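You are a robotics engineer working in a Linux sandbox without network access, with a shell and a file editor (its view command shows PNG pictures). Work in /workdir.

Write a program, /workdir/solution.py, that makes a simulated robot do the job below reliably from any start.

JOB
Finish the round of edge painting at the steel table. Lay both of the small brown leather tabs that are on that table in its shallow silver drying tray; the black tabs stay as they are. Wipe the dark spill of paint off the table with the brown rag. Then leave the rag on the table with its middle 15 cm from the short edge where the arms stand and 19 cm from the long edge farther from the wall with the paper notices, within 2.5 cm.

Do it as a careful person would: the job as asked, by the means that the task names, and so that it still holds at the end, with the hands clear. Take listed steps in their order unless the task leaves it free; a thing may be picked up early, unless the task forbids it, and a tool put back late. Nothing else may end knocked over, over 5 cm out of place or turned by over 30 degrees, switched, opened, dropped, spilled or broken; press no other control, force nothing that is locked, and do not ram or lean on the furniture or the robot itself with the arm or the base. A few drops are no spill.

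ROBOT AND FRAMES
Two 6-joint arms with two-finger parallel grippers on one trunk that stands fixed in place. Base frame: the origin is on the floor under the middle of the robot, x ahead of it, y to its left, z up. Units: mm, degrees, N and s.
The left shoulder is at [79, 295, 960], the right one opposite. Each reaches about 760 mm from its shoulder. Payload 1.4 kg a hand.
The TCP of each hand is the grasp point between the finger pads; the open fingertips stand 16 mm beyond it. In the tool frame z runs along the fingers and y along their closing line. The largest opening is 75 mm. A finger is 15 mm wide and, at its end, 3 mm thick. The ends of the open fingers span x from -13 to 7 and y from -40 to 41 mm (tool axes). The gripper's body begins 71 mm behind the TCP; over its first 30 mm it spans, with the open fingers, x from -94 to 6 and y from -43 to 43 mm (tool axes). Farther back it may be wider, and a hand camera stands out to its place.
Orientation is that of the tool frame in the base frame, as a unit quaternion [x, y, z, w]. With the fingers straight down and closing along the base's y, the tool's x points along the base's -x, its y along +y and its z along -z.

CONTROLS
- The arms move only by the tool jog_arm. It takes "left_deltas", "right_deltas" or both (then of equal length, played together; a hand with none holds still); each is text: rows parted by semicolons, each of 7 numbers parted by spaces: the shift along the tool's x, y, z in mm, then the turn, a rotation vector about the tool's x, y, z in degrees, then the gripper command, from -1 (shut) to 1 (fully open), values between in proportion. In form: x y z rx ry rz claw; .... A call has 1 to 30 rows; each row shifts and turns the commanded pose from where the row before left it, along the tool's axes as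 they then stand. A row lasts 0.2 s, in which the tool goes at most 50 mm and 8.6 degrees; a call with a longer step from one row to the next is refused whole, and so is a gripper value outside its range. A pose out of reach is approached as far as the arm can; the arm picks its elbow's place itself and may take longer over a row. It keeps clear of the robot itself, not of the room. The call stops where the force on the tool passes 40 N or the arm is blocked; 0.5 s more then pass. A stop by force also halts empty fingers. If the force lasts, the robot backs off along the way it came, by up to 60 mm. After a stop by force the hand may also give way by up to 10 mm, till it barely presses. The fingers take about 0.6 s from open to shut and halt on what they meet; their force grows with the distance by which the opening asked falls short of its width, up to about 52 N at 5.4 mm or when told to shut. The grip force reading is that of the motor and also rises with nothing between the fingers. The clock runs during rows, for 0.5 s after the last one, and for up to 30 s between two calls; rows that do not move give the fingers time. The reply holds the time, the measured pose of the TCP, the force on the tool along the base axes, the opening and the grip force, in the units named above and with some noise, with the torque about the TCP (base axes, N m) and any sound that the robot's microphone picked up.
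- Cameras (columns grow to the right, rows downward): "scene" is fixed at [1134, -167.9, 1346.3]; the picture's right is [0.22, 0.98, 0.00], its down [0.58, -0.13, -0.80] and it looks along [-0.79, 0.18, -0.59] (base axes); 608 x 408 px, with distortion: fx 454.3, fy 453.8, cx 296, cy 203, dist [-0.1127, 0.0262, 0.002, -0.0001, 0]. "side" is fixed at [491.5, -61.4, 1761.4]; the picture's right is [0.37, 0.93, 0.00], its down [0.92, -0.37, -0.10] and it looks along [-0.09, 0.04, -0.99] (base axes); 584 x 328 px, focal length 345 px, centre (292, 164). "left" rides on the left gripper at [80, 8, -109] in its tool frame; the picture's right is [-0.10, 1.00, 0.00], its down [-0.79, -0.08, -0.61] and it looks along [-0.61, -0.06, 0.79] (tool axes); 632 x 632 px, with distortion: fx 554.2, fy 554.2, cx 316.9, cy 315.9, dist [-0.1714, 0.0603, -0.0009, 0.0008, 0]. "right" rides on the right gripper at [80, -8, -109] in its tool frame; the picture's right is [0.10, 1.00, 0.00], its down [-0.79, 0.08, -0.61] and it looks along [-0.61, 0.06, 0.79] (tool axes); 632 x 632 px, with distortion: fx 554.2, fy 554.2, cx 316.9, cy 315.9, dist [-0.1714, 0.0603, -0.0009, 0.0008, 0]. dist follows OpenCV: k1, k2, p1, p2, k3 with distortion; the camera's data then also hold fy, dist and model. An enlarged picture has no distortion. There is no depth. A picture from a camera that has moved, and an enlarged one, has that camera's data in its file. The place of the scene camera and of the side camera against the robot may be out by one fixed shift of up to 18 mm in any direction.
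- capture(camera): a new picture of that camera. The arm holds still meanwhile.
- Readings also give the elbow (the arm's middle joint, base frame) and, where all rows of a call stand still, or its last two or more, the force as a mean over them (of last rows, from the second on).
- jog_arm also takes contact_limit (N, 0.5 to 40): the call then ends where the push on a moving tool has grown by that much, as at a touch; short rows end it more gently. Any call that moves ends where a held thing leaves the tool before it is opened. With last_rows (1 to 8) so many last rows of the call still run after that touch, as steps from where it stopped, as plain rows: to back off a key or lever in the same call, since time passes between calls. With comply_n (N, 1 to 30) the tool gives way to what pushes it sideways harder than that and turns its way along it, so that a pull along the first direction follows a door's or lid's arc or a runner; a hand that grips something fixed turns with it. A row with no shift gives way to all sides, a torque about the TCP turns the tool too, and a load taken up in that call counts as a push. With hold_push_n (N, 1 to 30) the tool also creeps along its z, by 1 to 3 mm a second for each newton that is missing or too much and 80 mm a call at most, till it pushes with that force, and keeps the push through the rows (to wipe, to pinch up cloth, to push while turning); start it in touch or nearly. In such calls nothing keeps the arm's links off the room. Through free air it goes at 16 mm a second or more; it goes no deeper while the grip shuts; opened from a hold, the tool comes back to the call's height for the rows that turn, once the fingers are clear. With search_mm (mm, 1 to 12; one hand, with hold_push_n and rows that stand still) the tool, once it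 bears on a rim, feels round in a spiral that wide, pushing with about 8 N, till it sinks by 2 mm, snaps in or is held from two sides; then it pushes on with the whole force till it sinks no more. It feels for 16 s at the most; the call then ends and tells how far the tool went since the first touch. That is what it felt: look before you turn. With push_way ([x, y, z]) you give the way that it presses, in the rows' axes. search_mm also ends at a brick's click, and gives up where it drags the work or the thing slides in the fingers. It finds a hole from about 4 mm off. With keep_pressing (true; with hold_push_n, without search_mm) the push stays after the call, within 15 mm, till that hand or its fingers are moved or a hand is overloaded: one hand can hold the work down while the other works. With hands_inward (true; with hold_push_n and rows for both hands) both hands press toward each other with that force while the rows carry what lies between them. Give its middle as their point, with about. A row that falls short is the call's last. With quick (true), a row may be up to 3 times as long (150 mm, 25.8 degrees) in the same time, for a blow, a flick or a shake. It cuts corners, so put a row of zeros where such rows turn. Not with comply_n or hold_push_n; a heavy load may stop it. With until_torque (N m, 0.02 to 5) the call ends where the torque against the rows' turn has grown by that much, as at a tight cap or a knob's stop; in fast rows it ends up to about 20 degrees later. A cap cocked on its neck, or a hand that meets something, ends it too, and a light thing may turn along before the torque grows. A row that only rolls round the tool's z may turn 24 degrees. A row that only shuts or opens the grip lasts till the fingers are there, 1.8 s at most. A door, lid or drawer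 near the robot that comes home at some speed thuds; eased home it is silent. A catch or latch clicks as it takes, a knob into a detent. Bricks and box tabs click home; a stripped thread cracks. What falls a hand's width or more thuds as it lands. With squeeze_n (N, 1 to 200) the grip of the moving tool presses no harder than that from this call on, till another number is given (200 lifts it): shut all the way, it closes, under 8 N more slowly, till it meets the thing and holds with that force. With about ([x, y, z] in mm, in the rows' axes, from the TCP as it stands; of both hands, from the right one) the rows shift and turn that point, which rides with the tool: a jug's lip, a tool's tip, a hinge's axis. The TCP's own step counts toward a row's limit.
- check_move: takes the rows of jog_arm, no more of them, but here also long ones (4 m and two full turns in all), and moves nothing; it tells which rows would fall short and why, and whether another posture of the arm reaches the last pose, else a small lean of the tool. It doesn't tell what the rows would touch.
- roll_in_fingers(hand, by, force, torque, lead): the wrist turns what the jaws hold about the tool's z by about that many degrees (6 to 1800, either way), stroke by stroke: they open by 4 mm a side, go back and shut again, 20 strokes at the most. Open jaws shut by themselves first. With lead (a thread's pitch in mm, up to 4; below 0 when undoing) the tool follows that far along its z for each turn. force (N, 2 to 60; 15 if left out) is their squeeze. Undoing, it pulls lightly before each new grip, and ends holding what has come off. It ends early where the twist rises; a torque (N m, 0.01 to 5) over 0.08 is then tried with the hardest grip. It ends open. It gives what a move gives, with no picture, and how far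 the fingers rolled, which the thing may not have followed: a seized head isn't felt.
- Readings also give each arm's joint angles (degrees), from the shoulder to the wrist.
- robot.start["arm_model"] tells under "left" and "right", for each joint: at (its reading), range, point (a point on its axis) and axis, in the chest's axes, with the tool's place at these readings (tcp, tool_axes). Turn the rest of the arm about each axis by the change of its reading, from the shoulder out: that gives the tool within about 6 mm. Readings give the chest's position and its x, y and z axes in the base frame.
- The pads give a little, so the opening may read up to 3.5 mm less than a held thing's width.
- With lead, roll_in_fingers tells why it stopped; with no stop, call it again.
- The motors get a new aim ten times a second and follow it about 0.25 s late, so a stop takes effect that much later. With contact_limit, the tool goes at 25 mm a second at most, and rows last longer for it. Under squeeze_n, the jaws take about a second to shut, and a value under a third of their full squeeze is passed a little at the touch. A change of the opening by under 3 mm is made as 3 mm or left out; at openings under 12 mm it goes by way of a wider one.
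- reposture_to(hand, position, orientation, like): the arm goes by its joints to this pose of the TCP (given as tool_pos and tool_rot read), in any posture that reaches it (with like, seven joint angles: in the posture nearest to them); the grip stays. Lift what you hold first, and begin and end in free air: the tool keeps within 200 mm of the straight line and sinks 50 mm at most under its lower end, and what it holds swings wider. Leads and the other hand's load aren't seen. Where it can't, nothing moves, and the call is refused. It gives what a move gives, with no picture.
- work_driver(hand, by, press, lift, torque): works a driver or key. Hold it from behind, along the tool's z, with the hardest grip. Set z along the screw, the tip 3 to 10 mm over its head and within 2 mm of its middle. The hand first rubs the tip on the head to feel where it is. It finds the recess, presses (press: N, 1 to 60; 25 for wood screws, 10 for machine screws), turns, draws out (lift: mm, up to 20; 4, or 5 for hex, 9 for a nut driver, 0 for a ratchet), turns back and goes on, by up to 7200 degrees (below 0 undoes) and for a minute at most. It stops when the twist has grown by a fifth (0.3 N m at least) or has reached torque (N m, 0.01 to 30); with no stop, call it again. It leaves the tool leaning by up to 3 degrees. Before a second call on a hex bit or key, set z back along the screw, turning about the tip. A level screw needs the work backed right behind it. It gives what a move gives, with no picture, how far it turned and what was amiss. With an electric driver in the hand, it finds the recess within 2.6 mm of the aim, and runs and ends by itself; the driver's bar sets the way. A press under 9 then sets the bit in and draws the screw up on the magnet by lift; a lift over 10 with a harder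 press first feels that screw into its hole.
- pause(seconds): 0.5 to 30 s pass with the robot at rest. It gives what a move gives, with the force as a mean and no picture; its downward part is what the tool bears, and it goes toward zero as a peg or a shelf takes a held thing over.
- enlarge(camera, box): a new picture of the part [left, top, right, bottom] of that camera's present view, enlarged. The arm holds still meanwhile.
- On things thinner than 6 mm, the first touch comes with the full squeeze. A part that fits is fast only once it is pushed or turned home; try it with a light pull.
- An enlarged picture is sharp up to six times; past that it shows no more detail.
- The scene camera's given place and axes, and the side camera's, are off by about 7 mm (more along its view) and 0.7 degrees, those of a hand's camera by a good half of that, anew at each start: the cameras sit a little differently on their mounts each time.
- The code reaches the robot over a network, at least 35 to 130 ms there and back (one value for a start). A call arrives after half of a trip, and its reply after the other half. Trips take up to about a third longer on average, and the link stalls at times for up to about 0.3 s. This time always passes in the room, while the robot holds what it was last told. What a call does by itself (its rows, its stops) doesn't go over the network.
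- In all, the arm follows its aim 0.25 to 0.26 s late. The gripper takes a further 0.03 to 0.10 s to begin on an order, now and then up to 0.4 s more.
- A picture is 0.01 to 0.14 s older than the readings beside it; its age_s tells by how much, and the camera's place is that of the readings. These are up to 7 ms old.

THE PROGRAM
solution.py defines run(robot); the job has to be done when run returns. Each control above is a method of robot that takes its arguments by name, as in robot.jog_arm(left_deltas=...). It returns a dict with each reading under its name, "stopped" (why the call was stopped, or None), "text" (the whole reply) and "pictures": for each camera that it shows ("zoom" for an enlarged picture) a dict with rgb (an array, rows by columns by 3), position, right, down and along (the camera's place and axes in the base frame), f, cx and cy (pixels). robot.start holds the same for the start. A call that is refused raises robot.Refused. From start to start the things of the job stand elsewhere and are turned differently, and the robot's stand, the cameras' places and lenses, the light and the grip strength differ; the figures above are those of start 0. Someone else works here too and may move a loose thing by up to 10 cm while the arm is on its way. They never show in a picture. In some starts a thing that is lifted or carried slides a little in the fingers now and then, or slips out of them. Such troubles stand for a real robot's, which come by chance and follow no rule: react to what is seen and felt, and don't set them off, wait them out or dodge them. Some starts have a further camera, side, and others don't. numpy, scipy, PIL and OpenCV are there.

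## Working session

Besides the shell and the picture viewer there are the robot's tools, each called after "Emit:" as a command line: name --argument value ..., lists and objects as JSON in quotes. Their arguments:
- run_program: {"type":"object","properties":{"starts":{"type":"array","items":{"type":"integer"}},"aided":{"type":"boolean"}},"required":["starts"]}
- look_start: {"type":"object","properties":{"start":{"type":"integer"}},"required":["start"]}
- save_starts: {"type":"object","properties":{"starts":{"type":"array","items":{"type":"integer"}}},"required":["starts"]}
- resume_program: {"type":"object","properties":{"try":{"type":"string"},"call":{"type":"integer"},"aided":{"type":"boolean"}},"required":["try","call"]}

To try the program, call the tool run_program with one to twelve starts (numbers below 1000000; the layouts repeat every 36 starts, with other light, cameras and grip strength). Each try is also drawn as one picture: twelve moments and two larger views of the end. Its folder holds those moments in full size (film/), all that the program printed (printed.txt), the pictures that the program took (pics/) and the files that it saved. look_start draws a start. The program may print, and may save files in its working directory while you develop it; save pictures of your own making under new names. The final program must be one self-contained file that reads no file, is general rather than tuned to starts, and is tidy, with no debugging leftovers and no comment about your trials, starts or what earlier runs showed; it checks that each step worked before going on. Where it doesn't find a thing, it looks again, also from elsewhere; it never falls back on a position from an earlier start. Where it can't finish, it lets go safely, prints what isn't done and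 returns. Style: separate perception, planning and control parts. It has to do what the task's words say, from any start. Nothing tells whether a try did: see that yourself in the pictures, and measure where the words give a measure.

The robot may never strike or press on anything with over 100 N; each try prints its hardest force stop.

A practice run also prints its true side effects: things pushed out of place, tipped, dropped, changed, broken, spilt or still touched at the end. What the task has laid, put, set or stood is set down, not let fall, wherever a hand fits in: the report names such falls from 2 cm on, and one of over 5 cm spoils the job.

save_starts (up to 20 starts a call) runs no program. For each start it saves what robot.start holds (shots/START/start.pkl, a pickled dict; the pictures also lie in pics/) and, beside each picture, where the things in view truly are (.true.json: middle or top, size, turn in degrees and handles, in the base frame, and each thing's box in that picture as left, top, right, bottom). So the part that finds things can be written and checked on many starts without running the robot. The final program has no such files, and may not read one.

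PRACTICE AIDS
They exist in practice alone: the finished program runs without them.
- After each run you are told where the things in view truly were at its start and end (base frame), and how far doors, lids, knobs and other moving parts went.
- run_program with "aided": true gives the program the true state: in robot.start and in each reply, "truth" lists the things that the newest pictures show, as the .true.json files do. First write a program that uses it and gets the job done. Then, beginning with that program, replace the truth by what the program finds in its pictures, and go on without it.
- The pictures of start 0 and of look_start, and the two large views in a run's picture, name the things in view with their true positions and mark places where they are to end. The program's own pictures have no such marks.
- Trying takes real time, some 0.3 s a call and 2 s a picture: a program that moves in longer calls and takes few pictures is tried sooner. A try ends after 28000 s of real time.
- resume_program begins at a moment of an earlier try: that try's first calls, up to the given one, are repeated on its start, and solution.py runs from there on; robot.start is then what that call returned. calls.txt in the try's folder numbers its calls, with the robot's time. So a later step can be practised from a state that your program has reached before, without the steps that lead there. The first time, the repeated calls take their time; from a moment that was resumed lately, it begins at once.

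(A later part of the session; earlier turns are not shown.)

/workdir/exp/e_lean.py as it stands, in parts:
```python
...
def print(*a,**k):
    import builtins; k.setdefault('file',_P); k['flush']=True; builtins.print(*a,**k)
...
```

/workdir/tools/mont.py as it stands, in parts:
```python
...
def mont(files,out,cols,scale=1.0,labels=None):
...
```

View /workdir/view/wiped.png

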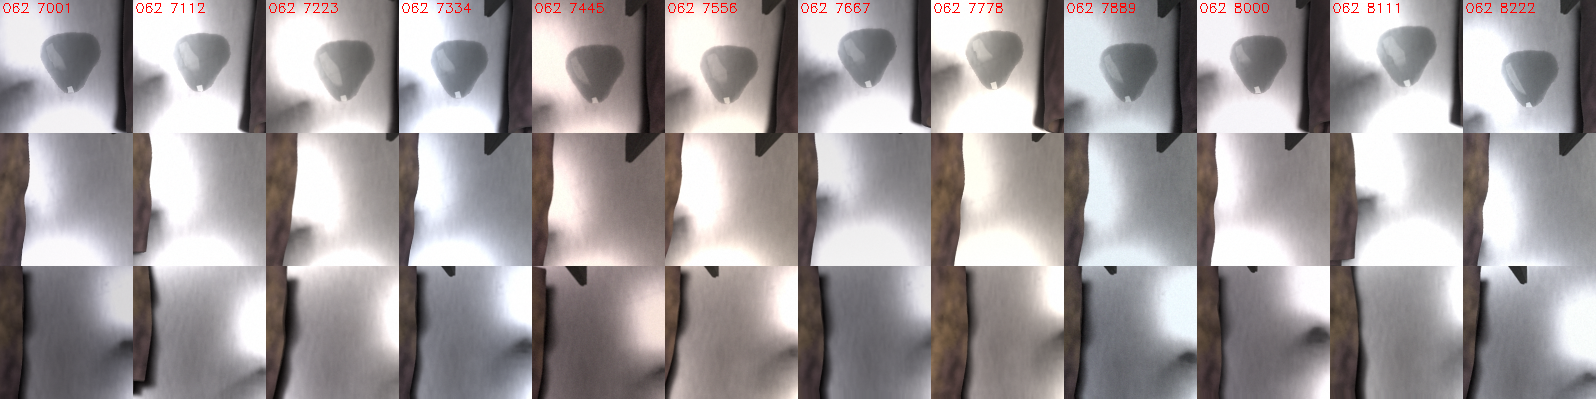

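View /workdir/view/ends.png

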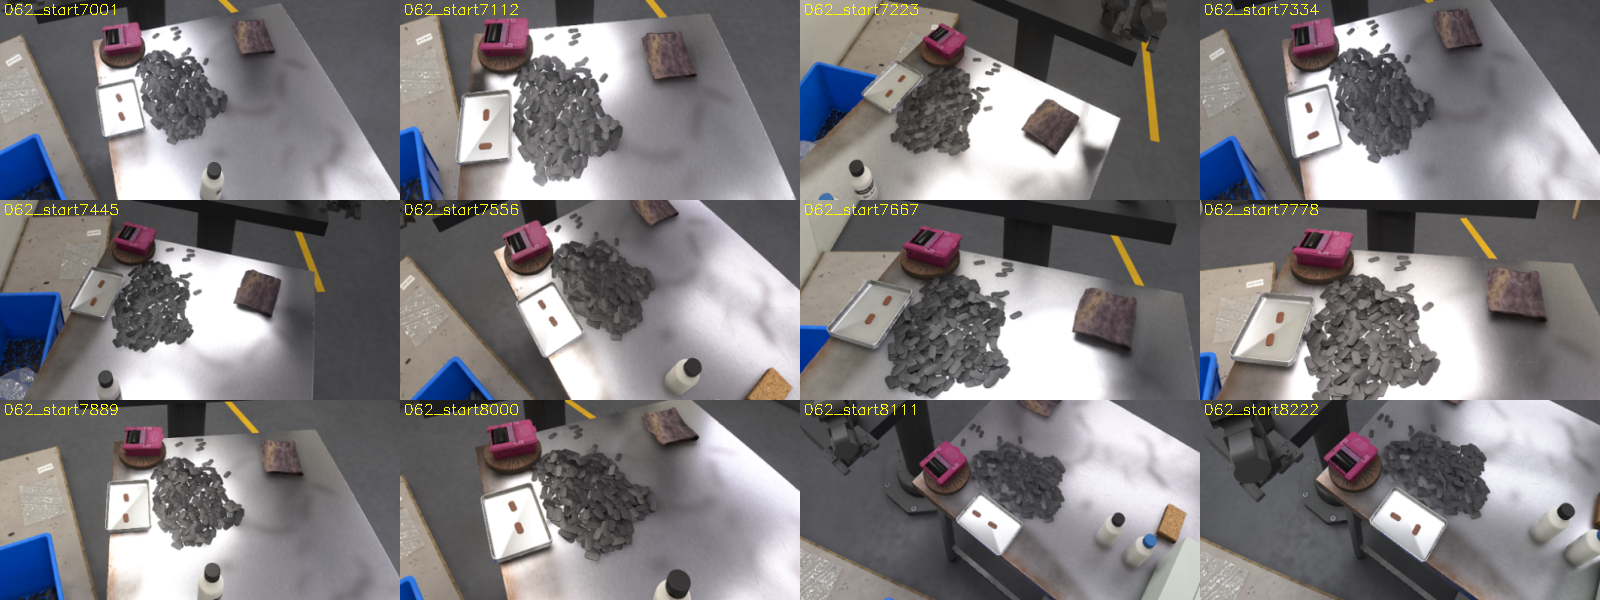

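Emit:
run_program --starts '[9000,9111,9222,9333,9444,9555,9666,9777,9888,9999,10110,10221]'

```text
start 9000: the program ran to its end; ended at 332 s after 362 calls; force stops 0; side effects: none; picture: runs/063_start9000/film.png
truly, at the start (base frame, mm): leather tab middle [392.0, -85.0, 751.0], turned -90.0 degrees; drying tray middle [600.0, -245.0, 758.0], turned 0.0 degrees; leather tab middle [410.0, -10.0, 751.0], turned 156.0 degrees; wiping rag middle [436.0, 143.0, 760.0], its own corners [[357.0, 187.0, 759.0], [362.0, 91.0, 762.0], [510.0, 70.0, 757.0], [502.0, 163.0, 760.0]], 39% lying open; steel table top [930.0, 80.0, 750.0], turned -90.0 degrees; pink paint box flap middle [364.0, -152.0, 807.0], turned to -0.0 degrees (shut 0.0, open 115.0); leather tab middle [340.0, -68.0, 751.0], turned -58.0 degrees; edge paint box middle [360.0, -194.0, 788.0], turned -95.0 degrees; pink box roller middle [358.0, -224.0, 794.0], turned to 0.0 degrees (shut 0.0, open 360.0); leather tab middle [419.0, -96.0, 754.0], turned -45.0 degrees; leather tab middle [324.0, 7.0, 751.0], turned -88.0 degrees; leather tab middle [432.0, -75.0, 759.0], turned 2.0 degrees; leather tab middle [423.0, -82.0, 753.0], turned -13.0 degrees; leather tab middle [429.0, -78.0, 755.0], turned -7.0 degrees; leather tab middle [370.0, 3.0, 751.0], turned -68.0 degrees; leather tab middle [425.0, -118.0, 755.0], turned -63.0 degrees
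truly, at the end (base frame, mm): leather tab middle [636.0, -253.0, 753.0], turned -81.0 degrees; drying tray middle [600.0, -245.0, 758.0], turned 0.0 degrees; leather tab middle [565.0, -245.0, 753.0], turned -174.0 degrees; wiping rag middle [448.0, 274.0, 760.0], its own corners [[375.0, 323.0, 759.0], [373.0, 222.0, 760.0], [519.0, 201.0, 764.0], [515.0, 293.0, 759.0]], 40% lying open; steel table top [930.0, 80.0, 750.0], turned -90.0 degrees; pink box roller middle [358.0, -224.0, 794.0], turned to 0.0 degrees (shut 0.0, open 360.0); edge paint box middle [360.0, -194.0, 788.0], turned -95.0 degrees; round bamboo stand middle [374.0, -198.0, 759.0], turned -90.0 degrees; pink paint box flap middle [364.0, -152.0, 807.0], turned to -0.0 degrees (shut 0.0, open 115.0); leather tab middle [444.0, -136.0, 755.0], turned -35.0 degrees; leather tab middle [460.0, -144.0, 761.0], turned 11.0 degrees; leather tab middle [470.0, -153.0, 753.0], turned 18.0 degrees; leather tab middle [484.0, -164.0, 753.0], turned -30.0 degrees; leather tab middle [425.0, -118.0, 755.0], turned -63.0 degrees; leather tab middle [473.0, -146.0, 759.0], turned -12.0 degrees; leather tab middle [439.0, -123.0, 752.0], turned 10.0 degrees
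truly, parts that move: pink paint box flap turns from 0 (shut) to 115 (open) degrees: -0 at the start, -0 to -0 on the way, -0 at the end; pink box roller turns from 0 (shut) to 360 (open) degrees: 0 at the start, 0 to 0 on the way, 0 at the end
Done.

start 9111: the program ran to its end; ended at 360 s after 351 calls; force stops 0; side effects: none; picture: runs/063_start9111/film.png
truly, at the start (base frame, mm): leather tab middle [329.0, -135.0, 751.0], turned 94.0 degrees; drying tray middle [550.0, -295.0, 758.0], turned 0.0 degrees; leather tab middle [372.0, -65.0, 751.0], turned -90.0 degrees; wiping rag middle [386.0, 93.0, 760.0], its own corners [[307.0, 137.0, 759.0], [312.0, 41.0, 762.0], [460.0, 20.0, 757.0], [452.0, 113.0, 760.0]], 39% lying open; steel table top [880.0, 30.0, 750.0], turned -90.0 degrees; pink paint box flap middle [314.0, -202.0, 807.0], turned to -0.0 degrees (shut 0.0, open 115.0); leather tab middle [382.0, -125.0, 759.0], turned 2.0 degrees; leather tab middle [393.0, -148.0, 759.0], turned -43.0 degrees; leather tab middle [391.0, -145.0, 756.0], turned 31.0 degrees; leather tab middle [379.0, -128.0, 755.0], turned -7.0 degrees; leather tab middle [369.0, -146.0, 754.0], turned -45.0 degrees; leather tab middle [375.0, -168.0, 755.0], turned -63.0 degrees; leather tab middle [393.0, -125.0, 756.0], turned 56.0 degrees; leather tab middle [373.0, -132.0, 753.0], turned -13.0 degrees; leather tab middle [384.0, -156.0, 752.0], turned 20.0 degrees; leather tab middle [380.0, -140.0, 751.0], turned 14.0 degrees
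truly, at the end (base frame, mm): leather tab middle [573.0, -294.0, 753.0], turned -1.0 degrees; drying tray middle [549.0, -295.0, 758.0], turned 0.0 degrees; leather tab middle [509.0, -298.0, 753.0], turned 178.0 degrees; wiping rag middle [396.0, 219.0, 760.0], its own corners [[324.0, 268.0, 760.0], [320.0, 167.0, 759.0], [466.0, 145.0, 762.0], [464.0, 237.0, 759.0]], 40% lying open; steel table top [880.0, 30.0, 750.0], turned -90.0 degrees; pink box roller middle [308.0, -274.0, 794.0], turned to 0.0 degrees (shut 0.0, open 360.0); edge paint box middle [310.0, -244.0, 788.0], turned -95.0 degrees; pink paint box flap middle [314.0, -202.0, 807.0], turned to -0.0 degrees (shut 0.0, open 115.0); round bamboo stand middle [324.0, -248.0, 759.0], turned -90.0 degrees; leather tab middle [410.0, -194.0, 761.0], turned 11.0 degrees; leather tab middle [394.0, -186.0, 755.0], turned -35.0 degrees; leather tab middle [420.0, -203.0, 753.0], turned 18.0 degrees; leather tab middle [434.0, -214.0, 753.0], turned -30.0 degrees; leather tab middle [423.0, -196.0, 759.0], turned -12.0 degrees; leather tab middle [375.0, -168.0, 755.0], turned -63.0 degrees; leather tab middle [418.0, -185.0, 757.0], turned -88.0 degrees
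truly, parts that move: pink paint box flap turns from 0 (shut) to 115 (open) degrees: -0 at the start, -0 to -0 on the way, -0 at the end; pink box roller turns from 0 (shut) to 360 (open) degrees: 0 at the start, 0 to 0 on the way, 0 at the end
Done.

start 9222: the program ran to its end; ended at 335 s after 397 calls; force stops 0; side effects: tab was pushed out of place; picture: runs/063_start9222/film.png
truly, at the start (base frame, mm): leather tab middle [442.0, -35.0, 751.0], turned -90.0 degrees; drying tray middle [650.0, -195.0, 758.0], turned 0.0 degrees; leather tab middle [472.0, 35.0, 751.0], turned -90.0 degrees; wiping rag middle [486.0, 193.0, 760.0], its own corners [[407.0, 237.0, 759.0], [412.0, 141.0, 762.0], [560.0, 120.0, 757.0], [552.0, 213.0, 760.0]], 39% lying open; steel table top [980.0, 130.0, 750.0], turned -90.0 degrees; leather tab middle [396.0, 64.0, 751.0], turned -66.0 degrees; leather tab middle [374.0, 57.0, 751.0], turned -88.0 degrees; leather tab middle [549.0, 126.0, 751.0], turned -45.0 degrees; leather tab middle [420.0, 53.0, 751.0], turned -68.0 degrees; leather tab middle [489.0, 78.0, 751.0], turned -40.0 degrees; pink box roller middle [408.0, -174.0, 794.0], turned to 0.0 degrees (shut 0.0, open 360.0); leather tab middle [497.0, 64.0, 753.0], turned -79.0 degrees; leather tab middle [520.0, 75.0, 752.0], turned 75.0 degrees; leather tab middle [532.0, 80.0, 754.0], turned 33.0 degrees; leather tab middle [569.0, 92.0, 758.0], turned 1.0 degrees; leather tab middle [515.0, 52.0, 751.0], turned -96.0 degrees
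truly, at the end (base frame, mm): leather tab middle [617.0, -193.0, 753.0], turned -171.0 degrees; drying tray middle [652.0, -195.0, 758.0], turned 0.0 degrees; leather tab middle [676.0, -201.0, 753.0], turned -171.0 degrees; wiping rag middle [498.0, 325.0, 760.0], its own corners [[425.0, 374.0, 759.0], [422.0, 275.0, 761.0], [568.0, 251.0, 760.0], [565.0, 343.0, 759.0]], 40% lying open; steel table top [980.0, 130.0, 750.0], turned -90.0 degrees; pink box roller middle [408.0, -174.0, 794.0], turned to 0.0 degrees (shut 0.0, open 360.0); edge paint box middle [410.0, -144.0, 788.0], turned -95.0 degrees; round bamboo stand middle [424.0, -148.0, 759.0], turned -90.0 degrees; pink paint box flap middle [414.0, -102.0, 807.0], turned to -0.0 degrees (shut 0.0, open 115.0); leather tab middle [374.0, 57.0, 751.0], turned -88.0 degrees; leather tab middle [396.0, 64.0, 751.0], turned -66.0 degrees
truly, parts that move: pink box roller turns from 0 (shut) to 360 (open) degrees: 0 at the start, 0 to 0 on the way, 0 at the end; pink paint box flap turns from 0 (shut) to 115 (open) degrees: -0 at the start, -0 to -0 on the way, -0 at the end
Done.

start 9333: the program ran to its end; ended at 358 s after 368 calls; force stops 0; side effects: none; picture: runs/063_start9333/film.png
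truly, at the start (base frame, mm): leather tab middle [372.0, -31.0, 751.0], turned -72.0 degrees; drying tray middle [600.0, -195.0, 758.0], turned 0.0 degrees; leather tab middle [422.0, 35.0, 751.0], turned -90.0 degrees; wiping rag middle [436.0, 193.0, 760.0], its own corners [[357.0, 237.0, 759.0], [362.0, 141.0, 762.0], [510.0, 120.0, 757.0], [502.0, 213.0, 760.0]], 39% lying open; steel table top [930.0, 130.0, 750.0], turned -90.0 degrees; leather tab middle [347.0, 64.0, 751.0], turned -66.0 degrees; leather tab middle [324.0, 57.0, 751.0], turned -88.0 degrees; leather tab middle [370.0, 53.0, 751.0], turned -68.0 degrees; leather tab middle [439.0, 77.0, 751.0], turned -40.0 degrees; leather tab middle [447.0, 64.0, 753.0], turned -79.0 degrees; leather tab middle [499.0, 126.0, 751.0], turned -45.0 degrees; leather tab middle [470.0, 75.0, 752.0], turned 75.0 degrees; leather tab middle [482.0, 80.0, 754.0], turned 33.0 degrees; leather tab middle [465.0, 52.0, 751.0], turned -96.0 degrees; leather tab middle [519.0, 92.0, 758.0], turned 1.0 degrees; leather tab middle [509.0, 73.0, 757.0], turned 5.0 degrees
truly, at the end (base frame, mm): leather tab middle [564.0, -194.0, 753.0], turned -166.0 degrees; drying tray middle [601.0, -195.0, 758.0], turned 0.0 degrees; leather tab middle [627.0, -198.0, 753.0], turned -170.0 degrees; wiping rag middle [447.0, 323.0, 760.0], its own corners [[374.0, 372.0, 759.0], [374.0, 270.0, 759.0], [516.0, 251.0, 765.0], [514.0, 342.0, 759.0]], 39% lying open; steel table top [930.0, 130.0, 750.0], turned -90.0 degrees; pink box roller middle [358.0, -174.0, 794.0], turned to 0.0 degrees (shut 0.0, open 360.0); edge paint box middle [360.0, -144.0, 788.0], turned -95.0 degrees; round bamboo stand middle [374.0, -149.0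, 759.0], turned -90.0 degrees; pink paint box flap middle [364.0, -102.0, 807.0], turned to -0.0 degrees (shut 0.0, open 115.0); leather tab middle [347.0, 64.0, 751.0], turned -66.0 degrees; leather tab middle [324.0, 57.0, 751.0], turned -88.0 degrees; leather tab middle [460.0, -94.0, 761.0], turned 11.0 degrees; leather tab middle [484.0, -114.0, 753.0], turned -30.0 degrees; leather tab middle [444.0, -86.0, 755.0], turned -35.0 degrees; leather tab middle [470.0, -103.0, 753.0], turned 18.0 degrees; leather tab middle [499.0, 125.0, 751.0], turned -44.0 degrees
truly, parts that move: pink box roller turns from 0 (shut) to 360 (open) degrees: 0 at the start, 0 to 0 on the way, 0 at the end; pink paint box flap turns from 0 (shut) to 115 (open) degrees: -0 at the start, -0 to -0 on the way, -0 at the end
Done.

start 9444: the program ran to its end; ended at 331 s after 381 calls; force stops 0; side effects: none; picture: runs/063_start9444/film.png
truly, at the start (base frame, mm): leather tab middle [442.0, -135.0, 751.0], turned -90.0 degrees; drying tray middle [650.0, -295.0, 758.0], turned 0.0 degrees; leather tab middle [466.0, -58.0, 751.0], turned 145.0 degrees; wiping rag middle [486.0, 93.0, 760.0], its own corners [[407.0, 137.0, 759.0], [412.0, 41.0, 762.0], [560.0, 20.0, 757.0], [552.0, 113.0, 760.0]], 39% lying open; steel table top [980.0, 30.0, 750.0], turned -90.0 degrees; pink paint box flap middle [414.0, -202.0, 807.0], turned to -0.0 degrees (shut 0.0, open 115.0); edge paint box middle [410.0, -244.0, 788.0], turned -95.0 degrees; pink box roller middle [408.0, -274.0, 794.0], turned to 0.0 degrees (shut 0.0, open 360.0); leather tab middle [390.0, -118.0, 751.0], turned -58.0 degrees; round bamboo stand middle [424.0, -249.0, 759.0],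 turned -90.0 degrees; leather tab middle [469.0, -146.0, 754.0], turned -45.0 degrees; leather tab middle [475.0, -168.0, 755.0], turned -63.0 degrees; leather tab middle [473.0, -132.0, 753.0], turned -13.0 degrees; leather tab middle [482.0, -126.0, 759.0], turned 2.0 degrees; leather tab middle [479.0, -128.0, 755.0], turned -7.0 degrees; leather tab middle [374.0, -43.0, 751.0], turned -88.0 degrees
truly, at the end (base frame, mm): leather tab middle [668.0, -290.0, 753.0], turned -180.0 degrees; drying tray middle [651.0, -295.0, 758.0], turned 0.0 degrees; leather tab middle [605.0, -290.0, 753.0], turned 179.0 degrees; wiping rag middle [495.0, 224.0, 760.0], its own corners [[422.0, 270.0, 759.0], [421.0, 168.0, 759.0], [569.0, 155.0, 764.0], [561.0, 245.0, 759.0]], 40% lying open; steel table top [980.0, 30.0, 750.0], turned -90.0 degrees; pink box roller middle [408.0, -274.0, 794.0], turned to 0.0 degrees (shut 0.0, open 360.0); edge paint box middle [410.0, -244.0, 788.0], turned -95.0 degrees; pink paint box flap middle [414.0, -202.0, 807.0], turned to -0.0 degrees (shut 0.0, open 115.0); round bamboo stand middle [424.0, -249.0, 759.0], turned -90.0 degrees; leather tab middle [390.0, -118.0, 751.0], turned -58.0 degrees; leather tab middle [494.0, -187.0, 755.0], turned -35.0 degrees; leather tab middle [475.0, -168.0, 755.0], turned -62.0 degrees; leather tab middle [510.0, -194.0, 761.0], turned 11.0 degrees; leather tab middle [523.0, -196.0, 759.0], turned -12.0 degrees; leather tab middle [470.0, -146.0, 755.0], turned -44.0 degrees; leather tab middle [534.0, -214.0, 753.0], turned -29.0 degrees
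truly, parts that move: pink paint box flap turns from 0 (shut) to 115 (open) degrees: -0 at the start, -0 to -0 on the way, -0 at the end; pink box roller turns from 0 (shut) to 360 (open) degrees: 0 at the start, 0 to 0 on the way, 0 at the end
Done.

start 9555: the program ran to its end; ended at 349 s after 350 calls; force stops 0; side effects: none; picture: runs/063_start9555/film.png
truly, at the start (base frame, mm): leather tab middle [324.0, -137.0, 751.0], turned 134.0 degrees; drying tray middle [550.0, -295.0, 758.0], turned 0.0 degrees; leather tab middle [372.0, -65.0, 751.0], turned -90.0 degrees; wiping rag middle [386.0, 93.0, 760.0], its own corners [[307.0, 137.0, 759.0], [312.0, 41.0, 762.0], [460.0, 20.0, 757.0], [452.0, 113.0, 760.0]], 39% lying open; steel table top [880.0, 30.0, 750.0], turned -90.0 degrees; pink paint box flap middle [314.0, -202.0, 807.0], turned to -0.0 degrees (shut 0.0, open 115.0); leather tab middle [393.0, -149.0, 759.0], turned -43.0 degrees; leather tab middle [382.0, -126.0, 759.0], turned 2.0 degrees; leather tab middle [375.0, -168.0, 755.0], turned -63.0 degrees; leather tab middle [369.0, -146.0, 754.0], turned -45.0 degrees; leather tab middle [391.0, -145.0, 756.0], turned 31.0 degrees; edge paint box middle [310.0, -244.0, 788.0], turned -95.0 degrees; leather tab middle [379.0, -128.0, 755.0], turned -7.0 degrees; leather tab middle [384.0, -156.0, 752.0], turned 20.0 degrees; leather tab middle [393.0, -125.0, 756.0], turned 56.0 degrees; leather tab middle [373.0, -132.0, 753.0], turned -13.0 degrees
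truly, at the end (base frame, mm): leather tab middle [585.0, -287.0, 753.0], turned 88.0 degrees; drying tray middle [549.0, -295.0, 758.0], turned 0.0 degrees; leather tab middle [517.0, -294.0, 753.0], turned 177.0 degrees; wiping rag middle [395.0, 222.0, 760.0], its own corners [[326.0, 271.0, 759.0], [318.0, 173.0, 764.0], [463.0, 147.0, 761.0], [462.0, 239.0, 759.0]], 40% lying open; steel table top [880.0, 30.0, 750.0], turned -90.0 degrees; pink box roller middle [308.0, -274.0, 794.0], turned to 0.0 degrees (shut 0.0, open 360.0); edge paint box middle [310.0, -244.0, 788.0], turned -95.0 degrees; pink paint box flap middle [314.0, -202.0, 807.0], turned to -0.0 degrees (shut 0.0, open 115.0); round bamboo stand middle [324.0, -249.0, 759.0], turned -90.0 degrees; leather tab middle [410.0, -194.0, 761.0], turned 11.0 degrees; leather tab middle [394.0, -186.0, 755.0], turned -35.0 degrees; leather tab middle [420.0, -203.0, 753.0], turned 18.0 degrees; leather tab middle [434.0, -214.0, 753.0], turned -30.0 degrees; leather tab middle [423.0, -196.0, 759.0], turned -12.0 degrees; leather tab middle [375.0, -168.0, 755.0], turned -63.0 degrees; leather tab middle [389.0, -173.0, 752.0], turned 10.0 degrees
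truly, parts that move: pink paint box flap turns from 0 (shut) to 115 (open) degrees: -0 at the start, -0 to -0 on the way, -0 at the end; pink box roller turns from 0 (shut) to 360 (open) degrees: 0 at the start, 0 to 0 on the way, 0 at the end
Done.

start 9666: the program ran to its end; ended at 356 s after 403 calls; force stops 0; side effects: none; picture: runs/063_start9666/film.png
truly, at the start (base frame, mm): leather tab middle [323.0, -75.0, 751.0], turned -168.0 degrees; drying tray middle [550.0, -245.0, 758.0], turned 0.0 degrees; leather tab middle [372.0, -15.0, 751.0], turned -90.0 degrees; wiping rag middle [386.0, 143.0, 760.0], its own corners [[307.0, 187.0, 759.0], [312.0, 91.0, 762.0], [460.0, 70.0, 757.0], [452.0, 163.0, 760.0]], 39% lying open; steel table top [880.0, 80.0, 750.0], turned -90.0 degrees; pink paint box flap middle [314.0, -152.0, 807.0], turned to -0.0 degrees (shut 0.0, open 115.0); edge paint box middle [310.0, -194.0, 788.0], turned -95.0 degrees; pink box roller middle [308.0, -224.0, 794.0], turned to 0.0 degrees (shut 0.0, open 360.0); leather tab middle [369.0, -96.0, 754.0], turned -45.0 degrees; leather tab middle [290.0, -68.0, 751.0], turned -58.0 degrees; leather tab middle [375.0, -118.0, 755.0], turned -63.0 degrees; leather tab middle [382.0, -75.0, 759.0], turned 2.0 degrees; leather tab middle [379.0, -78.0, 755.0], turned -7.0 degrees; leather tab middle [393.0, -98.0, 759.0], turned -43.0 degrees; leather tab middle [373.0, -82.0, 753.0], turned -13.0 degrees; leather tab middle [391.0, -95.0, 756.0], turned 31.0 degrees
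truly, at the end (base frame, mm): leather tab middle [575.0, -244.0, 753.0], turned -176.0 degrees; drying tray middle [549.0, -245.0, 758.0], turned 0.0 degrees; leather tab middle [502.0, -235.0, 753.0], turned -175.0 degrees; wiping rag middle [396.0, 272.0, 760.0], its own corners [[323.0, 320.0, 759.0], [321.0, 220.0, 762.0], [466.0, 199.0, 764.0], [463.0, 290.0, 759.0]], 40% lying open; steel table top [880.0, 80.0, 750.0], turned -90.0 degrees; pink box roller middle [308.0, -224.0, 794.0], turned to 0.0 degrees (shut 0.0, open 360.0); edge paint box middle [310.0, -194.0, 788.0], turned -95.0 degrees; round bamboo stand middle [324.0, -198.0, 759.0], turned -90.0 degrees; pink paint box flap middle [314.0, -152.0, 807.0], turned to -0.0 degrees (shut 0.0, open 115.0); leather tab middle [410.0, -144.0, 761.0], turned 11.0 degrees; leather tab middle [434.0, -164.0, 753.0], turned -30.0 degrees; leather tab middle [420.0, -153.0, 753.0], turned 18.0 degrees; leather tab middle [394.0, -136.0, 755.0], turned -35.0 degrees; leather tab middle [423.0, -146.0, 759.0], turned -12.0 degrees; leather tab middle [375.0, -118.0, 755.0], turned -63.0 degrees; leather tab middle [389.0, -123.0, 752.0], turned 10.0 degrees
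truly, parts that move: pink paint box flap turns from 0 (shut) to 115 (open) degrees: -0 at the start, -0 to -0 on the way, -0 at the end; pink box roller turns from 0 (shut) to 360 (open) degrees: 0 at the start, 0 to 0 on the way, 0 at the end
Done.

start 9777: the program ran to its end; ended at 343 s after 395 calls; force stops 0; side effects: none; picture: runs/063_start9777/film.png
truly, at the start (base frame, mm): leather tab middle [392.0, -135.0, 751.0], turned -90.0 degrees; drying tray middle [600.0, -295.0, 758.0], turned 0.0 degrees; leather tab middle [422.0, -65.0, 751.0], turned -90.0 degrees; wiping rag middle [436.0, 93.0, 760.0], its own corners [[357.0, 137.0, 759.0], [362.0, 41.0, 762.0], [510.0, 20.0, 757.0], [502.0, 113.0, 760.0]], 39% lying open; steel table top [930.0, 30.0, 750.0], turned -90.0 degrees; pink paint box flap middle [364.0, -202.0, 807.0], turned to -0.0 degrees (shut 0.0, open 115.0); leather tab middle [340.0, -118.0, 751.0], turned -58.0 degrees; leather tab middle [324.0, -43.0, 751.0], turned -88.0 degrees; leather tab middle [346.0, -36.0, 751.0], turned -66.0 degrees; leather tab middle [370.0, -47.0, 751.0], turned -68.0 degrees; edge paint box middle [360.0, -244.0, 788.0], turned -95.0 degrees; leather tab middle [432.0, -125.0, 759.0], turned 2.0 degrees; leather tab middle [426.0, -102.0, 754.0], turned 37.0 degrees; leather tab middle [419.0, -146.0, 754.0], turned -45.0 degrees; leather tab middle [429.0, -128.0, 755.0], turned -7.0 degrees; leather tab middle [423.0, -132.0, 753.0], turned -13.0 degrees
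truly, at the end (base frame, mm): leather tab middle [631.0, -295.0, 753.0], turned -180.0 degrees; drying tray middle [600.0, -295.0, 758.0], turned 0.0 degrees; leather tab middle [564.0, -289.0, 753.0], turned -176.0 degrees; wiping rag middle [448.0, 222.0, 760.0], its own corners [[376.0, 270.0, 759.0], [373.0, 171.0, 760.0], [521.0, 150.0, 758.0], [514.0, 241.0, 761.0]], 40% lying open; steel table top [930.0, 30.0, 750.0], turned -90.0 degrees; pink box roller middle [358.0, -274.0, 794.0], turned to 0.0 degrees (shut 0.0, open 360.0); edge paint box middle [360.0, -244.0, 788.0], turned -95.0 degrees; pink paint box flap middle [364.0, -202.0, 807.0], turned to -0.0 degrees (shut 0.0, open 115.0); round bamboo stand middle [374.0, -248.0, 759.0], turned -90.0 degrees; leather tab middle [444.0, -186.0, 755.0], turned -35.0 degrees; leather tab middle [460.0, -194.0, 761.0], turned 11.0 degrees; leather tab middle [425.0, -168.0, 755.0], turned -63.0 degrees; leather tab middle [439.0, -173.0, 752.0], turned 10.0 degrees; leather tab middle [484.0, -214.0, 753.0], turned -30.0 degrees; leather tab middle [473.0, -196.0, 759.0], turned -12.0 degrees; leather tab middle [340.0, -118.0, 751.0], turned -58.0 degrees
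truly, parts that move: pink paint box flap turns from 0 (shut) to 115 (open) degrees: -0 at the start, -0 to -0 on the way, -0 at the end; pink box roller turns from 0 (shut) to 360 (open) degrees: 0 at the start, 0 to 0 on the way, 0 at the end
Done.

start 9888: the program ran to its end; ended at 980 s after 1162 calls; force stops 0; side effects: none; picture: runs/063_start9888/film.png
truly, at the start (base frame, mm): leather tab middle [442.0, -135.0, 751.0], turned -90.0 degrees; drying tray middle [650.0, -295.0, 758.0], turned 0.0 degrees; leather tab middle [472.0, -65.0, 751.0], turned -90.0 degrees; wiping rag middle [486.0, 93.0, 760.0], its own corners [[407.0, 137.0, 759.0], [412.0, 41.0, 762.0], [560.0, 20.0, 757.0], [552.0, 113.0, 760.0]], 39% lying open; steel table top [980.0, 30.0, 750.0], turned -90.0 degrees; pink paint box flap middle [414.0, -202.0, 807.0], turned to -0.0 degrees (shut 0.0, open 115.0); edge paint box middle [410.0, -244.0, 788.0], turned -95.0 degrees; leather tab middle [390.0, -118.0, 751.0], turned -58.0 degrees; pink box roller middle [408.0, -274.0, 794.0], turned to 0.0 degrees (shut 0.0, open 360.0); leather tab middle [469.0, -146.0, 754.0], turned -45.0 degrees; round bamboo stand middle [424.0, -249.0, 759.0], turned -90.0 degrees; leather tab middle [475.0, -168.0, 755.0], turned -63.0 degrees; leather tab middle [482.0, -126.0, 759.0], turned 2.0 degrees; leather tab middle [473.0, -132.0, 753.0], turned -13.0 degrees; leather tab middle [479.0, -128.0, 755.0], turned -7.0 degrees; leather tab middle [374.0, -43.0, 751.0], turned -88.0 degrees
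truly, at the end (base frame, mm): leather tab middle [693.0, -295.0, 753.0], turned -90.0 degrees; drying tray middle [651.0, -295.0, 758.0], turned 0.0 degrees; leather tab middle [621.0, -298.0, 753.0], turned 180.0 degrees; wiping rag middle [499.0, 221.0, 760.0], its own corners [[429.0, 272.0, 759.0], [421.0, 172.0, 760.0], [566.0, 146.0, 766.0], [568.0, 237.0, 759.0]], 40% lying open; steel table top [980.0, 30.0, 750.0], turned -90.0 degrees; pink box roller middle [408.0, -274.0, 794.0], turned to 0.0 degrees (shut 0.0, open 360.0); edge paint box middle [410.0, -244.0, 788.0], turned -95.0 degrees; pink paint box flap middle [414.0, -202.0, 807.0], turned to -0.0 degrees (shut 0.0, open 115.0); round bamboo stand middle [424.0, -249.0, 759.0], turned -90.0 degrees; leather tab middle [390.0, -118.0, 751.0], turned -58.0 degrees; leather tab middle [494.0, -187.0, 755.0], turned -35.0 degrees; leather tab middle [475.0, -168.0, 755.0], turned -63.0 degrees; leather tab middle [510.0, -194.0, 761.0], turned 11.0 degrees; leather tab middle [523.0, -196.0, 759.0], turned -12.0 degrees; leather tab middle [469.0, -146.0, 754.0], turned -45.0 degrees; leather tab middle [534.0, -214.0, 753.0], turned -30.0 degrees
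truly, parts that move: pink paint box flap turns from 0 (shut) to 115 (open) degrees: -0 at the start, -0 to -0 on the way, -0 at the end; pink box roller turns from 0 (shut) to 360 (open) degrees: 0 at the start, 0 to 0 on the way, 0 at the end
Tabs: the fingers did not get down beside the tab.
Tabs: the fingers did not get down beside the tab.
Tabs: the fingers did not get down beside the tab.
Tabs: the fingers did not get down beside the tab.
Tabs: the tab is not to be seen where it was.
Tabs: the fingers did not get down beside the tab.
Tabs: something is in the way over the tab.
Tabs: the fingers did not get down beside the tab.
Tabs: the tab is not to be seen where it was.
Tabs: the fingers did not get down beside the tab.
Tabs: the tab is not to be seen where it was.
Done.

start 9999: the program ran to its end; ended at 356 s after 391 calls; force stops 0; side effects: none; picture: runs/063_start9999/film.png
truly, at the start (base frame, mm): leather tab middle [392.0, -135.0, 751.0], turned -90.0 degrees; drying tray middle [600.0, -295.0, 758.0], turned 0.0 degrees; leather tab middle [422.0, -65.0, 751.0], turned -90.0 degrees; wiping rag middle [436.0, 93.0, 760.0], its own corners [[357.0, 137.0, 759.0], [362.0, 41.0, 762.0], [510.0, 20.0, 757.0], [502.0, 113.0, 760.0]], 39% lying open; steel table top [930.0, 30.0, 750.0], turned -90.0 degrees; pink paint box flap middle [364.0, -202.0, 807.0], turned to -0.0 degrees (shut 0.0, open 115.0); leather tab middle [346.0, -36.0, 751.0], turned -66.0 degrees; leather tab middle [324.0, -43.0, 751.0], turned -88.0 degrees; edge paint box middle [360.0, -244.0, 788.0], turned -95.0 degrees; pink box roller middle [358.0, -274.0, 794.0], turned to 0.0 degrees (shut 0.0, open 360.0); leather tab middle [370.0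, -47.0, 751.0], turned -68.0 degrees; leather tab middle [340.0, -118.0, 751.0], turned -58.0 degrees; leather tab middle [439.0, -23.0, 751.0], turned -40.0 degrees; leather tab middle [447.0, -36.0, 753.0], turned -79.0 degrees; round bamboo stand middle [374.0, -249.0, 759.0], turned -90.0 degrees; leather tab middle [499.0, 26.0, 751.0], turned -45.0 degrees
truly, at the end (base frame, mm): leather tab middle [628.0, -292.0, 753.0], turned -178.0 degrees; drying tray middle [600.0, -295.0, 758.0], turned 0.0 degrees; leather tab middle [560.0, -295.0, 753.0], turned -179.0 degrees; wiping rag middle [450.0, 225.0, 760.0], its own corners [[378.0, 275.0, 759.0], [373.0, 174.0, 758.0], [518.0, 152.0, 765.0], [518.0, 243.0, 759.0]], 40% lying open; steel table top [930.0, 30.0, 750.0], turned -90.0 degrees; pink box roller middle [358.0, -274.0, 794.0], turned to 0.0 degrees (shut 0.0, open 360.0); edge paint box middle [360.0, -244.0, 788.0], turned -95.0 degrees; pink paint box flap middle [364.0, -202.0, 807.0], turned to -0.0 degrees (shut 0.0, open 115.0); round bamboo stand middle [374.0, -249.0, 759.0], turned -90.0 degrees; leather tab middle [444.0, -187.0, 755.0], turned -35.0 degrees; leather tab middle [460.0, -194.0, 761.0], turned 11.0 degrees; leather tab middle [425.0, -168.0, 755.0], turned -63.0 degrees; leather tab middle [439.0, -173.0, 752.0], turned 10.0 degrees; leather tab middle [484.0, -214.0, 753.0], turned -30.0 degrees; leather tab middle [473.0, -196.0, 759.0], turned -12.0 degrees; leather tab middle [340.0, -118.0, 751.0], turned -58.0 degrees
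truly, parts that move: pink paint box flap turns from 0 (shut) to 115 (open) degrees: -0 at the start, -0 to -0 on the way, -0 at the end; pink box roller turns from 0 (shut) to 360 (open) degrees: 0 at the start, 0 to 0 on the way, 0 at the end
Done.

start 10110: the program ran to its end; ended at 363 s after 366 calls; force stops 0; side effects: none; picture: runs/063_start10110/film.png
truly, at the start (base frame, mm): leather tab middle [392.0, -85.0, 751.0], turned -90.0 degrees; drying tray middle [600.0, -245.0, 758.0], turned 0.0 degrees; leather tab middle [422.0, -15.0, 751.0], turned -90.0 degrees; wiping rag middle [436.0, 143.0, 760.0], its own corners [[357.0, 187.0, 759.0], [362.0, 91.0, 762.0], [510.0, 70.0, 757.0], [502.0, 163.0, 760.0]], 39% lying open; steel table top [930.0, 80.0, 750.0], turned -90.0 degrees; leather tab middle [346.0, 14.0, 751.0], turned -66.0 degrees; leather tab middle [324.0, 7.0, 751.0], turned -88.0 degrees; pink box roller middle [358.0, -224.0, 794.0], turned to 0.0 degrees (shut 0.0, open 360.0); leather tab middle [370.0, 3.0, 751.0], turned -68.0 degrees; leather tab middle [439.0, 28.0, 751.0], turned -40.0 degrees; leather tab middle [499.0, 76.0, 751.0], turned -45.0 degrees; leather tab middle [447.0, 14.0, 753.0], turned -79.0 degrees; leather tab middle [470.0, 25.0, 752.0], turned 75.0 degrees; leather tab middle [482.0, 30.0, 754.0], turned 33.0 degrees; edge paint box middle [360.0, -194.0, 788.0], turned -95.0 degrees; leather tab middle [519.0, 42.0, 758.0], turned 1.0 degrees
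truly, at the end (base frame, mm): leather tab middle [618.0, -239.0, 753.0], turned -175.0 degrees; drying tray middle [600.0, -245.0, 758.0], turned 0.0 degrees; leather tab middle [557.0, -246.0, 753.0], turned -175.0 degrees; wiping rag middle [444.0, 274.0, 760.0], its own corners [[372.0, 323.0, 759.0], [368.0, 221.0, 758.0], [514.0, 201.0, 765.0], [512.0, 292.0, 759.0]], 40% lying open; steel table top [930.0, 80.0, 750.0], turned -90.0 degrees; pink box roller middle [358.0, -224.0, 794.0], turned to 0.0 degrees (shut 0.0, open 360.0); edge paint box middle [360.0, -194.0, 788.0], turned -95.0 degrees; round bamboo stand middle [374.0, -198.0, 759.0], turned -90.0 degrees; pink paint box flap middle [364.0, -152.0, 807.0], turned to -0.0 degrees (shut 0.0, open 115.0); leather tab middle [444.0, -136.0, 755.0], turned -35.0 degrees; leather tab middle [460.0, -144.0, 761.0], turned 11.0 degrees; leather tab middle [470.0, -153.0, 753.0], turned 18.0 degrees; leather tab middle [484.0, -164.0, 753.0], turned -30.0 degrees; leather tab middle [425.0, -118.0, 755.0], turned -63.0 degrees; leather tab middle [473.0, -146.0, 759.0], turned -12.0 degrees; leather tab middle [439.0, -123.0, 752.0], turned 10.0 degrees
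truly, parts that move: pink box roller turns from 0 (shut) to 360 (open) degrees: 0 at the start, 0 to 0 on the way, 0 at the end; pink paint box flap turns from 0 (shut) to 115 (open) degrees: -0 at the start, -0 to -0 on the way, -0 at the end
Done.

start 10221: the program ran to its end; ended at 395 s after 470 calls; force stops 0; side effects: none; picture: runs/063_start10221/film.png
truly, at the start (base frame, mm): leather tab middle [392.0, -85.0, 751.0], turned -90.0 degrees; drying tray middle [600.0, -245.0, 758.0], turned 0.0 degrees; leather tab middle [422.0, -15.0, 751.0], turned -90.0 degrees; wiping rag middle [436.0, 143.0, 760.0], its own corners [[357.0, 187.0, 759.0], [362.0, 91.0, 762.0], [510.0, 70.0, 757.0], [502.0, 163.0, 760.0]], 39% lying open; steel table top [930.0, 80.0, 750.0], turned -90.0 degrees; pink paint box flap middle [364.0, -152.0, 807.0], turned to -0.0 degrees (shut 0.0, open 115.0); edge paint box middle [360.0, -194.0, 788.0], turned -95.0 degrees; pink box roller middle [358.0, -224.0, 794.0], turned to 0.0 degrees (shut 0.0, open 360.0); round bamboo stand middle [374.0, -199.0, 759.0], turned -90.0 degrees; leather tab middle [425.0, -118.0, 755.0], turned -63.0 degrees; leather tab middle [419.0, -96.0, 754.0], turned -45.0 degrees; leather tab middle [444.0, -136.0, 755.0], turned -35.0 degrees; leather tab middle [460.0, -144.0, 761.0], turned 11.0 degrees; leather tab middle [439.0, -123.0, 752.0], turned 10.0 degrees; leather tab middle [443.0, -99.0, 759.0], turned -43.0 degrees; leather tab middle [434.0, -106.0, 752.0], turned 20.0 degrees
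truly, at the end (base frame, mm): leather tab middle [631.0, -248.0, 753.0], turned -88.0 degrees; drying tray middle [600.0, -245.0, 758.0], turned 0.0 degrees; leather tab middle [568.0, -251.0, 753.0], turned -178.0 degrees; wiping rag middle [449.0, 266.0, 760.0], its own corners [[375.0, 311.0, 760.0], [375.0, 210.0, 759.0], [522.0, 196.0, 762.0], [515.0, 289.0, 759.0]], 40% lying open; steel table top [930.0, 80.0, 750.0], turned -90.0 degrees; pink box roller middle [358.0, -224.0, 794.0], turned to 0.0 degrees (shut 0.0, open 360.0); edge paint box middle [360.0, -194.0, 788.0], turned -95.0 degrees; round bamboo stand middle [374.0, -199.0, 759.0], turned -90.0 degrees; pink paint box flap middle [364.0, -152.0, 807.0], turned to -0.0 degrees (shut 0.0, open 115.0); leather tab middle [444.0, -137.0, 755.0], turned -35.0 degrees; leather tab middle [460.0, -144.0, 761.0], turned 11.0 degrees; leather tab middle [470.0, -153.0, 753.0], turned 18.0 degrees; leather tab middle [484.0, -164.0, 753.0], turned -30.0 degrees; leather tab middle [425.0, -118.0, 755.0], turned -63.0 degrees; leather tab middle [473.0, -146.0, 759.0], turned -12.0 degrees; leather tab middle [439.0, -123.0, 752.0], turned 10.0 degrees
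truly, parts that move: pink paint box flap turns from 0 (shut) to 115 (open) degrees: -0 at the start, -0 to -0 on the way, -0 at the end; pink box roller turns from 0 (shut) to 360 (open) degrees: 0 at the start, 0 to 0 on the way, 0 at the end
Tabs: a brown tab lies where the hand does not get at it.
Tabs: a brown tab lies where the hand does not get at it.
Tabs: a brown tab lies where the hand does not get at it.
Tabs: a brown tab lies where the hand does not get at it.
Tabs: a brown tab lies where the hand does not get at it.
Done.
```

```bash
cd /workdir; ls runs/063_start9222/film runs/063_start9222/pics | head -150 | tr '\n' ' '; cat tools/mont.py; cat tools/tab.py
```

```text
runs/063_start9222/film: 00_0s.png 01_20s.png 02_42s.png 03_64s.png 04_80s.png 05_103s.png 06_132s.png 07_168s.png 08_201s.png 09_238s.png 10_288s.png 11_335s.png  runs/063_start9222/pics: 000_left.json 000_left.png 000_right.json 000_right.png 000_scene.json 000_scene.png 000_side.json 000_side.png 002_scene.json 002_scene.png 009_right.json 009_right.png 011_right.json 011_right.png 015_right.json 015_right.png 017_right.json 017_right.png 022_right.json 022_right.png 024_right.json 024_right.png 029_right.json 029_right.png 031_right.json 031_right.png 032_zoom.json 032_zoom.png 033_right.json 033_right.png 035_right.json 035_right.png 036_zoom.json 036_zoom.png 043_right.json 043_right.png 045_right.json 045_right.png 049_scene.json 049_scene.png 050_side.json 050_side.png 053_right.json 053_right.png 055_right.json 055_right.png 059_right.json 059_right.png 061_right.json 061_right.png 062_zoom.json 062_zoom.png 073_right.json 073_right.png 075_right.json 075_right.png 076_zoom.json 076_zoom.png 094_right.json 094_right.png 097_right.json 097_right.png 113_scene.json 113_scene.png 139_right.json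 139_right.png 141_right.json 141_right.png 146_right.json 146_right.png 148_right.json 148_right.png 156_right.json 156_right.png 158_right.json 158_right.png 164_right.json 164_right.png 166_right.json 166_right.png 171_right.json 171_right.png 173_right.json 173_right.png 178_right.json 178_right.png 180_right.json 180_right.png 181_zoom.json 181_zoom.png 186_right.json 186_right.png 188_right.json 188_right.png 197_right.json 197_right.png 199_right.json 199_right.png 201_right.json 201_right.png 202_zoom.json 202_zoom.png 218_right.json 218_right.png 220_right.json 220_right.png 221_zoom.json 221_zoom.png 238_right.json 238_right.png 240_right.json 240_right.png 262_scene.json 262_scene.png 263_side.json 263_side.png 264_right.json 264_right.png 266_right.json 266_right.png 292_right.json 292_right.png 294_right.json 294_right.png 297_scene.json 297_scene.png 300_left.json 300_left.png 302_left.json 302_left.png 303_left.json 303_left.png 305_left.json 305_left.png 308_left.json import sys,cv2,numpy as np
def mont(files,out,cols,scale=1.0,labels=None):
    ims=[]
    for i,f in enumerate(files):
        im=cv2.imread(f) if isinstance(f,str) else f
        if im is None: im=np.zeros((100,100,3),np.uint8)
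        im=cv2.resize(im,None,fx=scale,fy=scale,interpolation=cv2.INTER_AREA if scale<1 else cv2.INTER_CUBIC)
        l=labels[i] if labels else (f[-32:] if isinstance(f,str) else str(i))
        cv2.putText(im,str(l),(3,14),cv2.FONT_HERSHEY_SIMPLEX,0.45,(0,255,255),1)
        ims.append(im)
    h=max(i.shape[0] for i in ims); w=max(i.shape[1] for i in ims)
    rows=(len(ims)+cols-1)//cols
    M=np.zeros((rows*h,cols*w,3),np.uint8)
    for k,im in enumerate(ims):
        r,c=divmod(k,cols); M[r*h:r*h+im.shape[0],c*w:c*w+im.shape[1]]=im
    cv2.imwrite(out,M)
if __name__=='__main__':
    mont(sys.argv[4:],sys.argv[1],int(sys.argv[2]),float(sys.argv[3]))
import pickle,json,numpy as np,glob
def things(i):
    out=[]
    for f in sorted(glob.glob(f'shots/{i}/pics/*.true.json')):
        for t in json.load(open(f))['things']:
            if not any(o['name']==t['name'] and o.get('centre')==t.get('centre') for o in out): out.append(t)
    return out
if __name__=='__main__':
  names=set()
  for i in range(40):
    T=things(i); names|={t['name'] for t in T}
    tabs=[t for t in T if t['name']=='leather tab']
    g=lambda n:([t for t in T if t['name']==n]+[dict(centre=[0,0,0],yaw=0,top_z=0)])[0]
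    r=g('wiping rag'); tr=g('drying tray')
    print(i,'tabs',[(t['centre'][:2],t['yaw']) for t in tabs[:2]],'tray',tr['centre'],tr['yaw'],'rag',r['centre'],r['top_z'],'box',g('edge paint box')['centre'][:2],g('round bamboo stand')['centre'][:2])
  print()
  for i in range(40):
    s=pickle.load(open(f'shots/{i}/start.pkl','rb'))
    p=s['pictures']
    print(i,s['left_tool_pos'],s['right_tool_pos'],s['chest position'],p['scene']['position'],p['scene']['f'],p['scene']['rgb'].shape[:2],p['left']['f'],p['left']['rgb'].shape[:2], p['side']['position'] if 'side' in p else None)
  print(names)
```

View /workdir/runs/063_start9222/film.png

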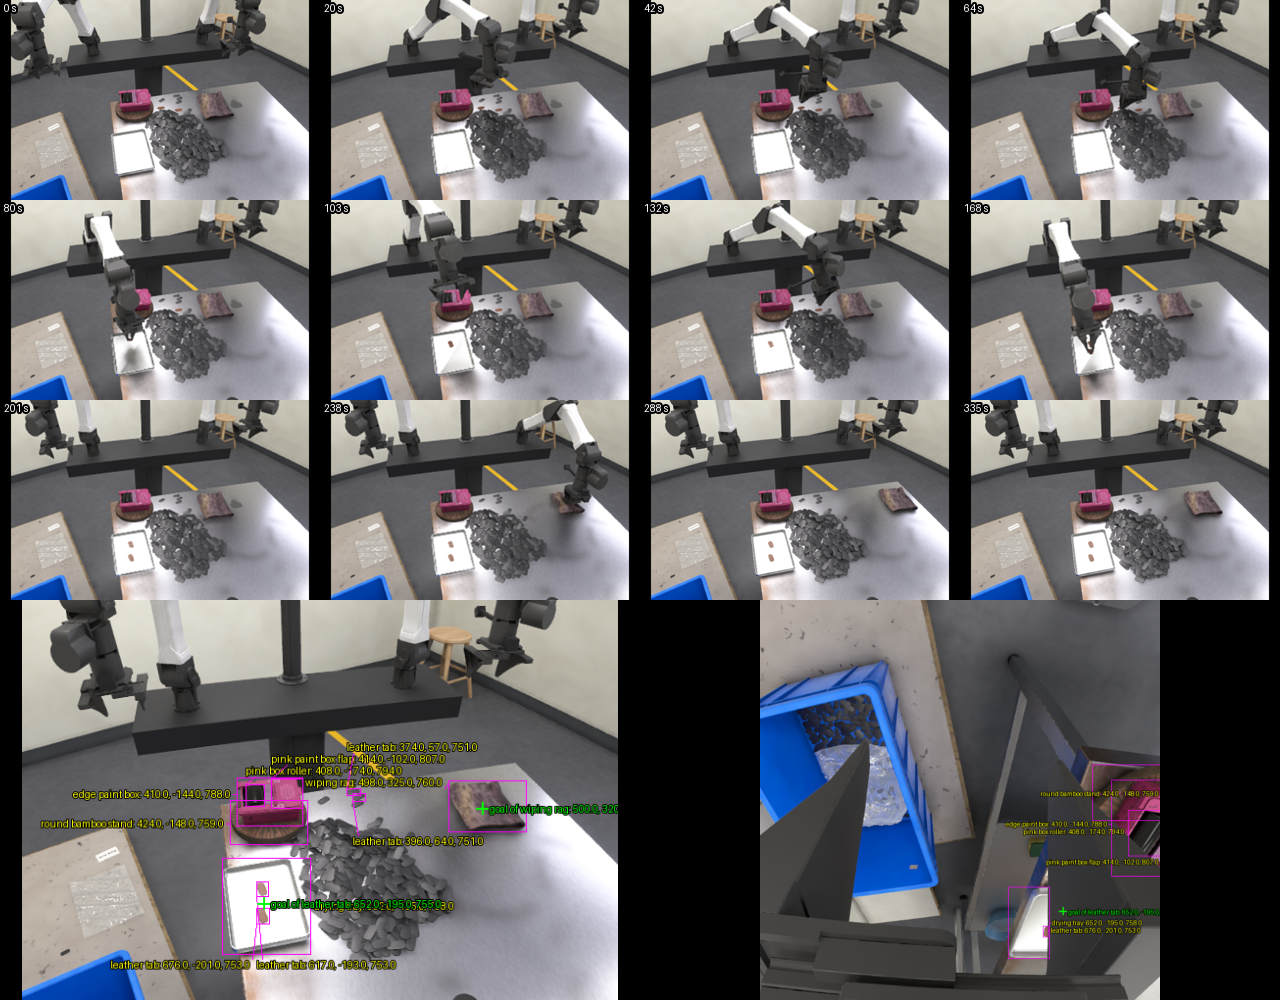

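```bash
cd /workdir; cat > tools/fdiff.py <<'E'
import sys,glob,cv2,numpy as np
sys.path.insert(0,'tools'); from mont import mont
r=sys.argv[1]; box=[int(v) for v in sys.argv[2:6]]; sc=float(sys.argv[6])
fs=sorted(glob.glob(f'runs/{r}/film/*.png')); ims=[cv2.imread(f) for f in fs]; print(ims[0].shape)
cut=lambda im:im[box[1]:box[3],box[0]:box[2]]
idx=[int(v) for v in sys.argv[7:]]
out=[];lab=[]
for i in idx: out.append(cut(ims[i])); lab.append(fs[i][-12:])
for i in idx: out.append(np.uint8(np.clip(4*np.abs(cut(ims[i]).astype(int)-cut(ims[0])),0,255))); lab.append('diff')
mont(out,'view/fdiff.png',len(idx),sc,lab)
E
python3 tools/fdiff.py 063_start9222 200 160 480 380 2 0 8 11
```

```text
(400, 640, 3)
```

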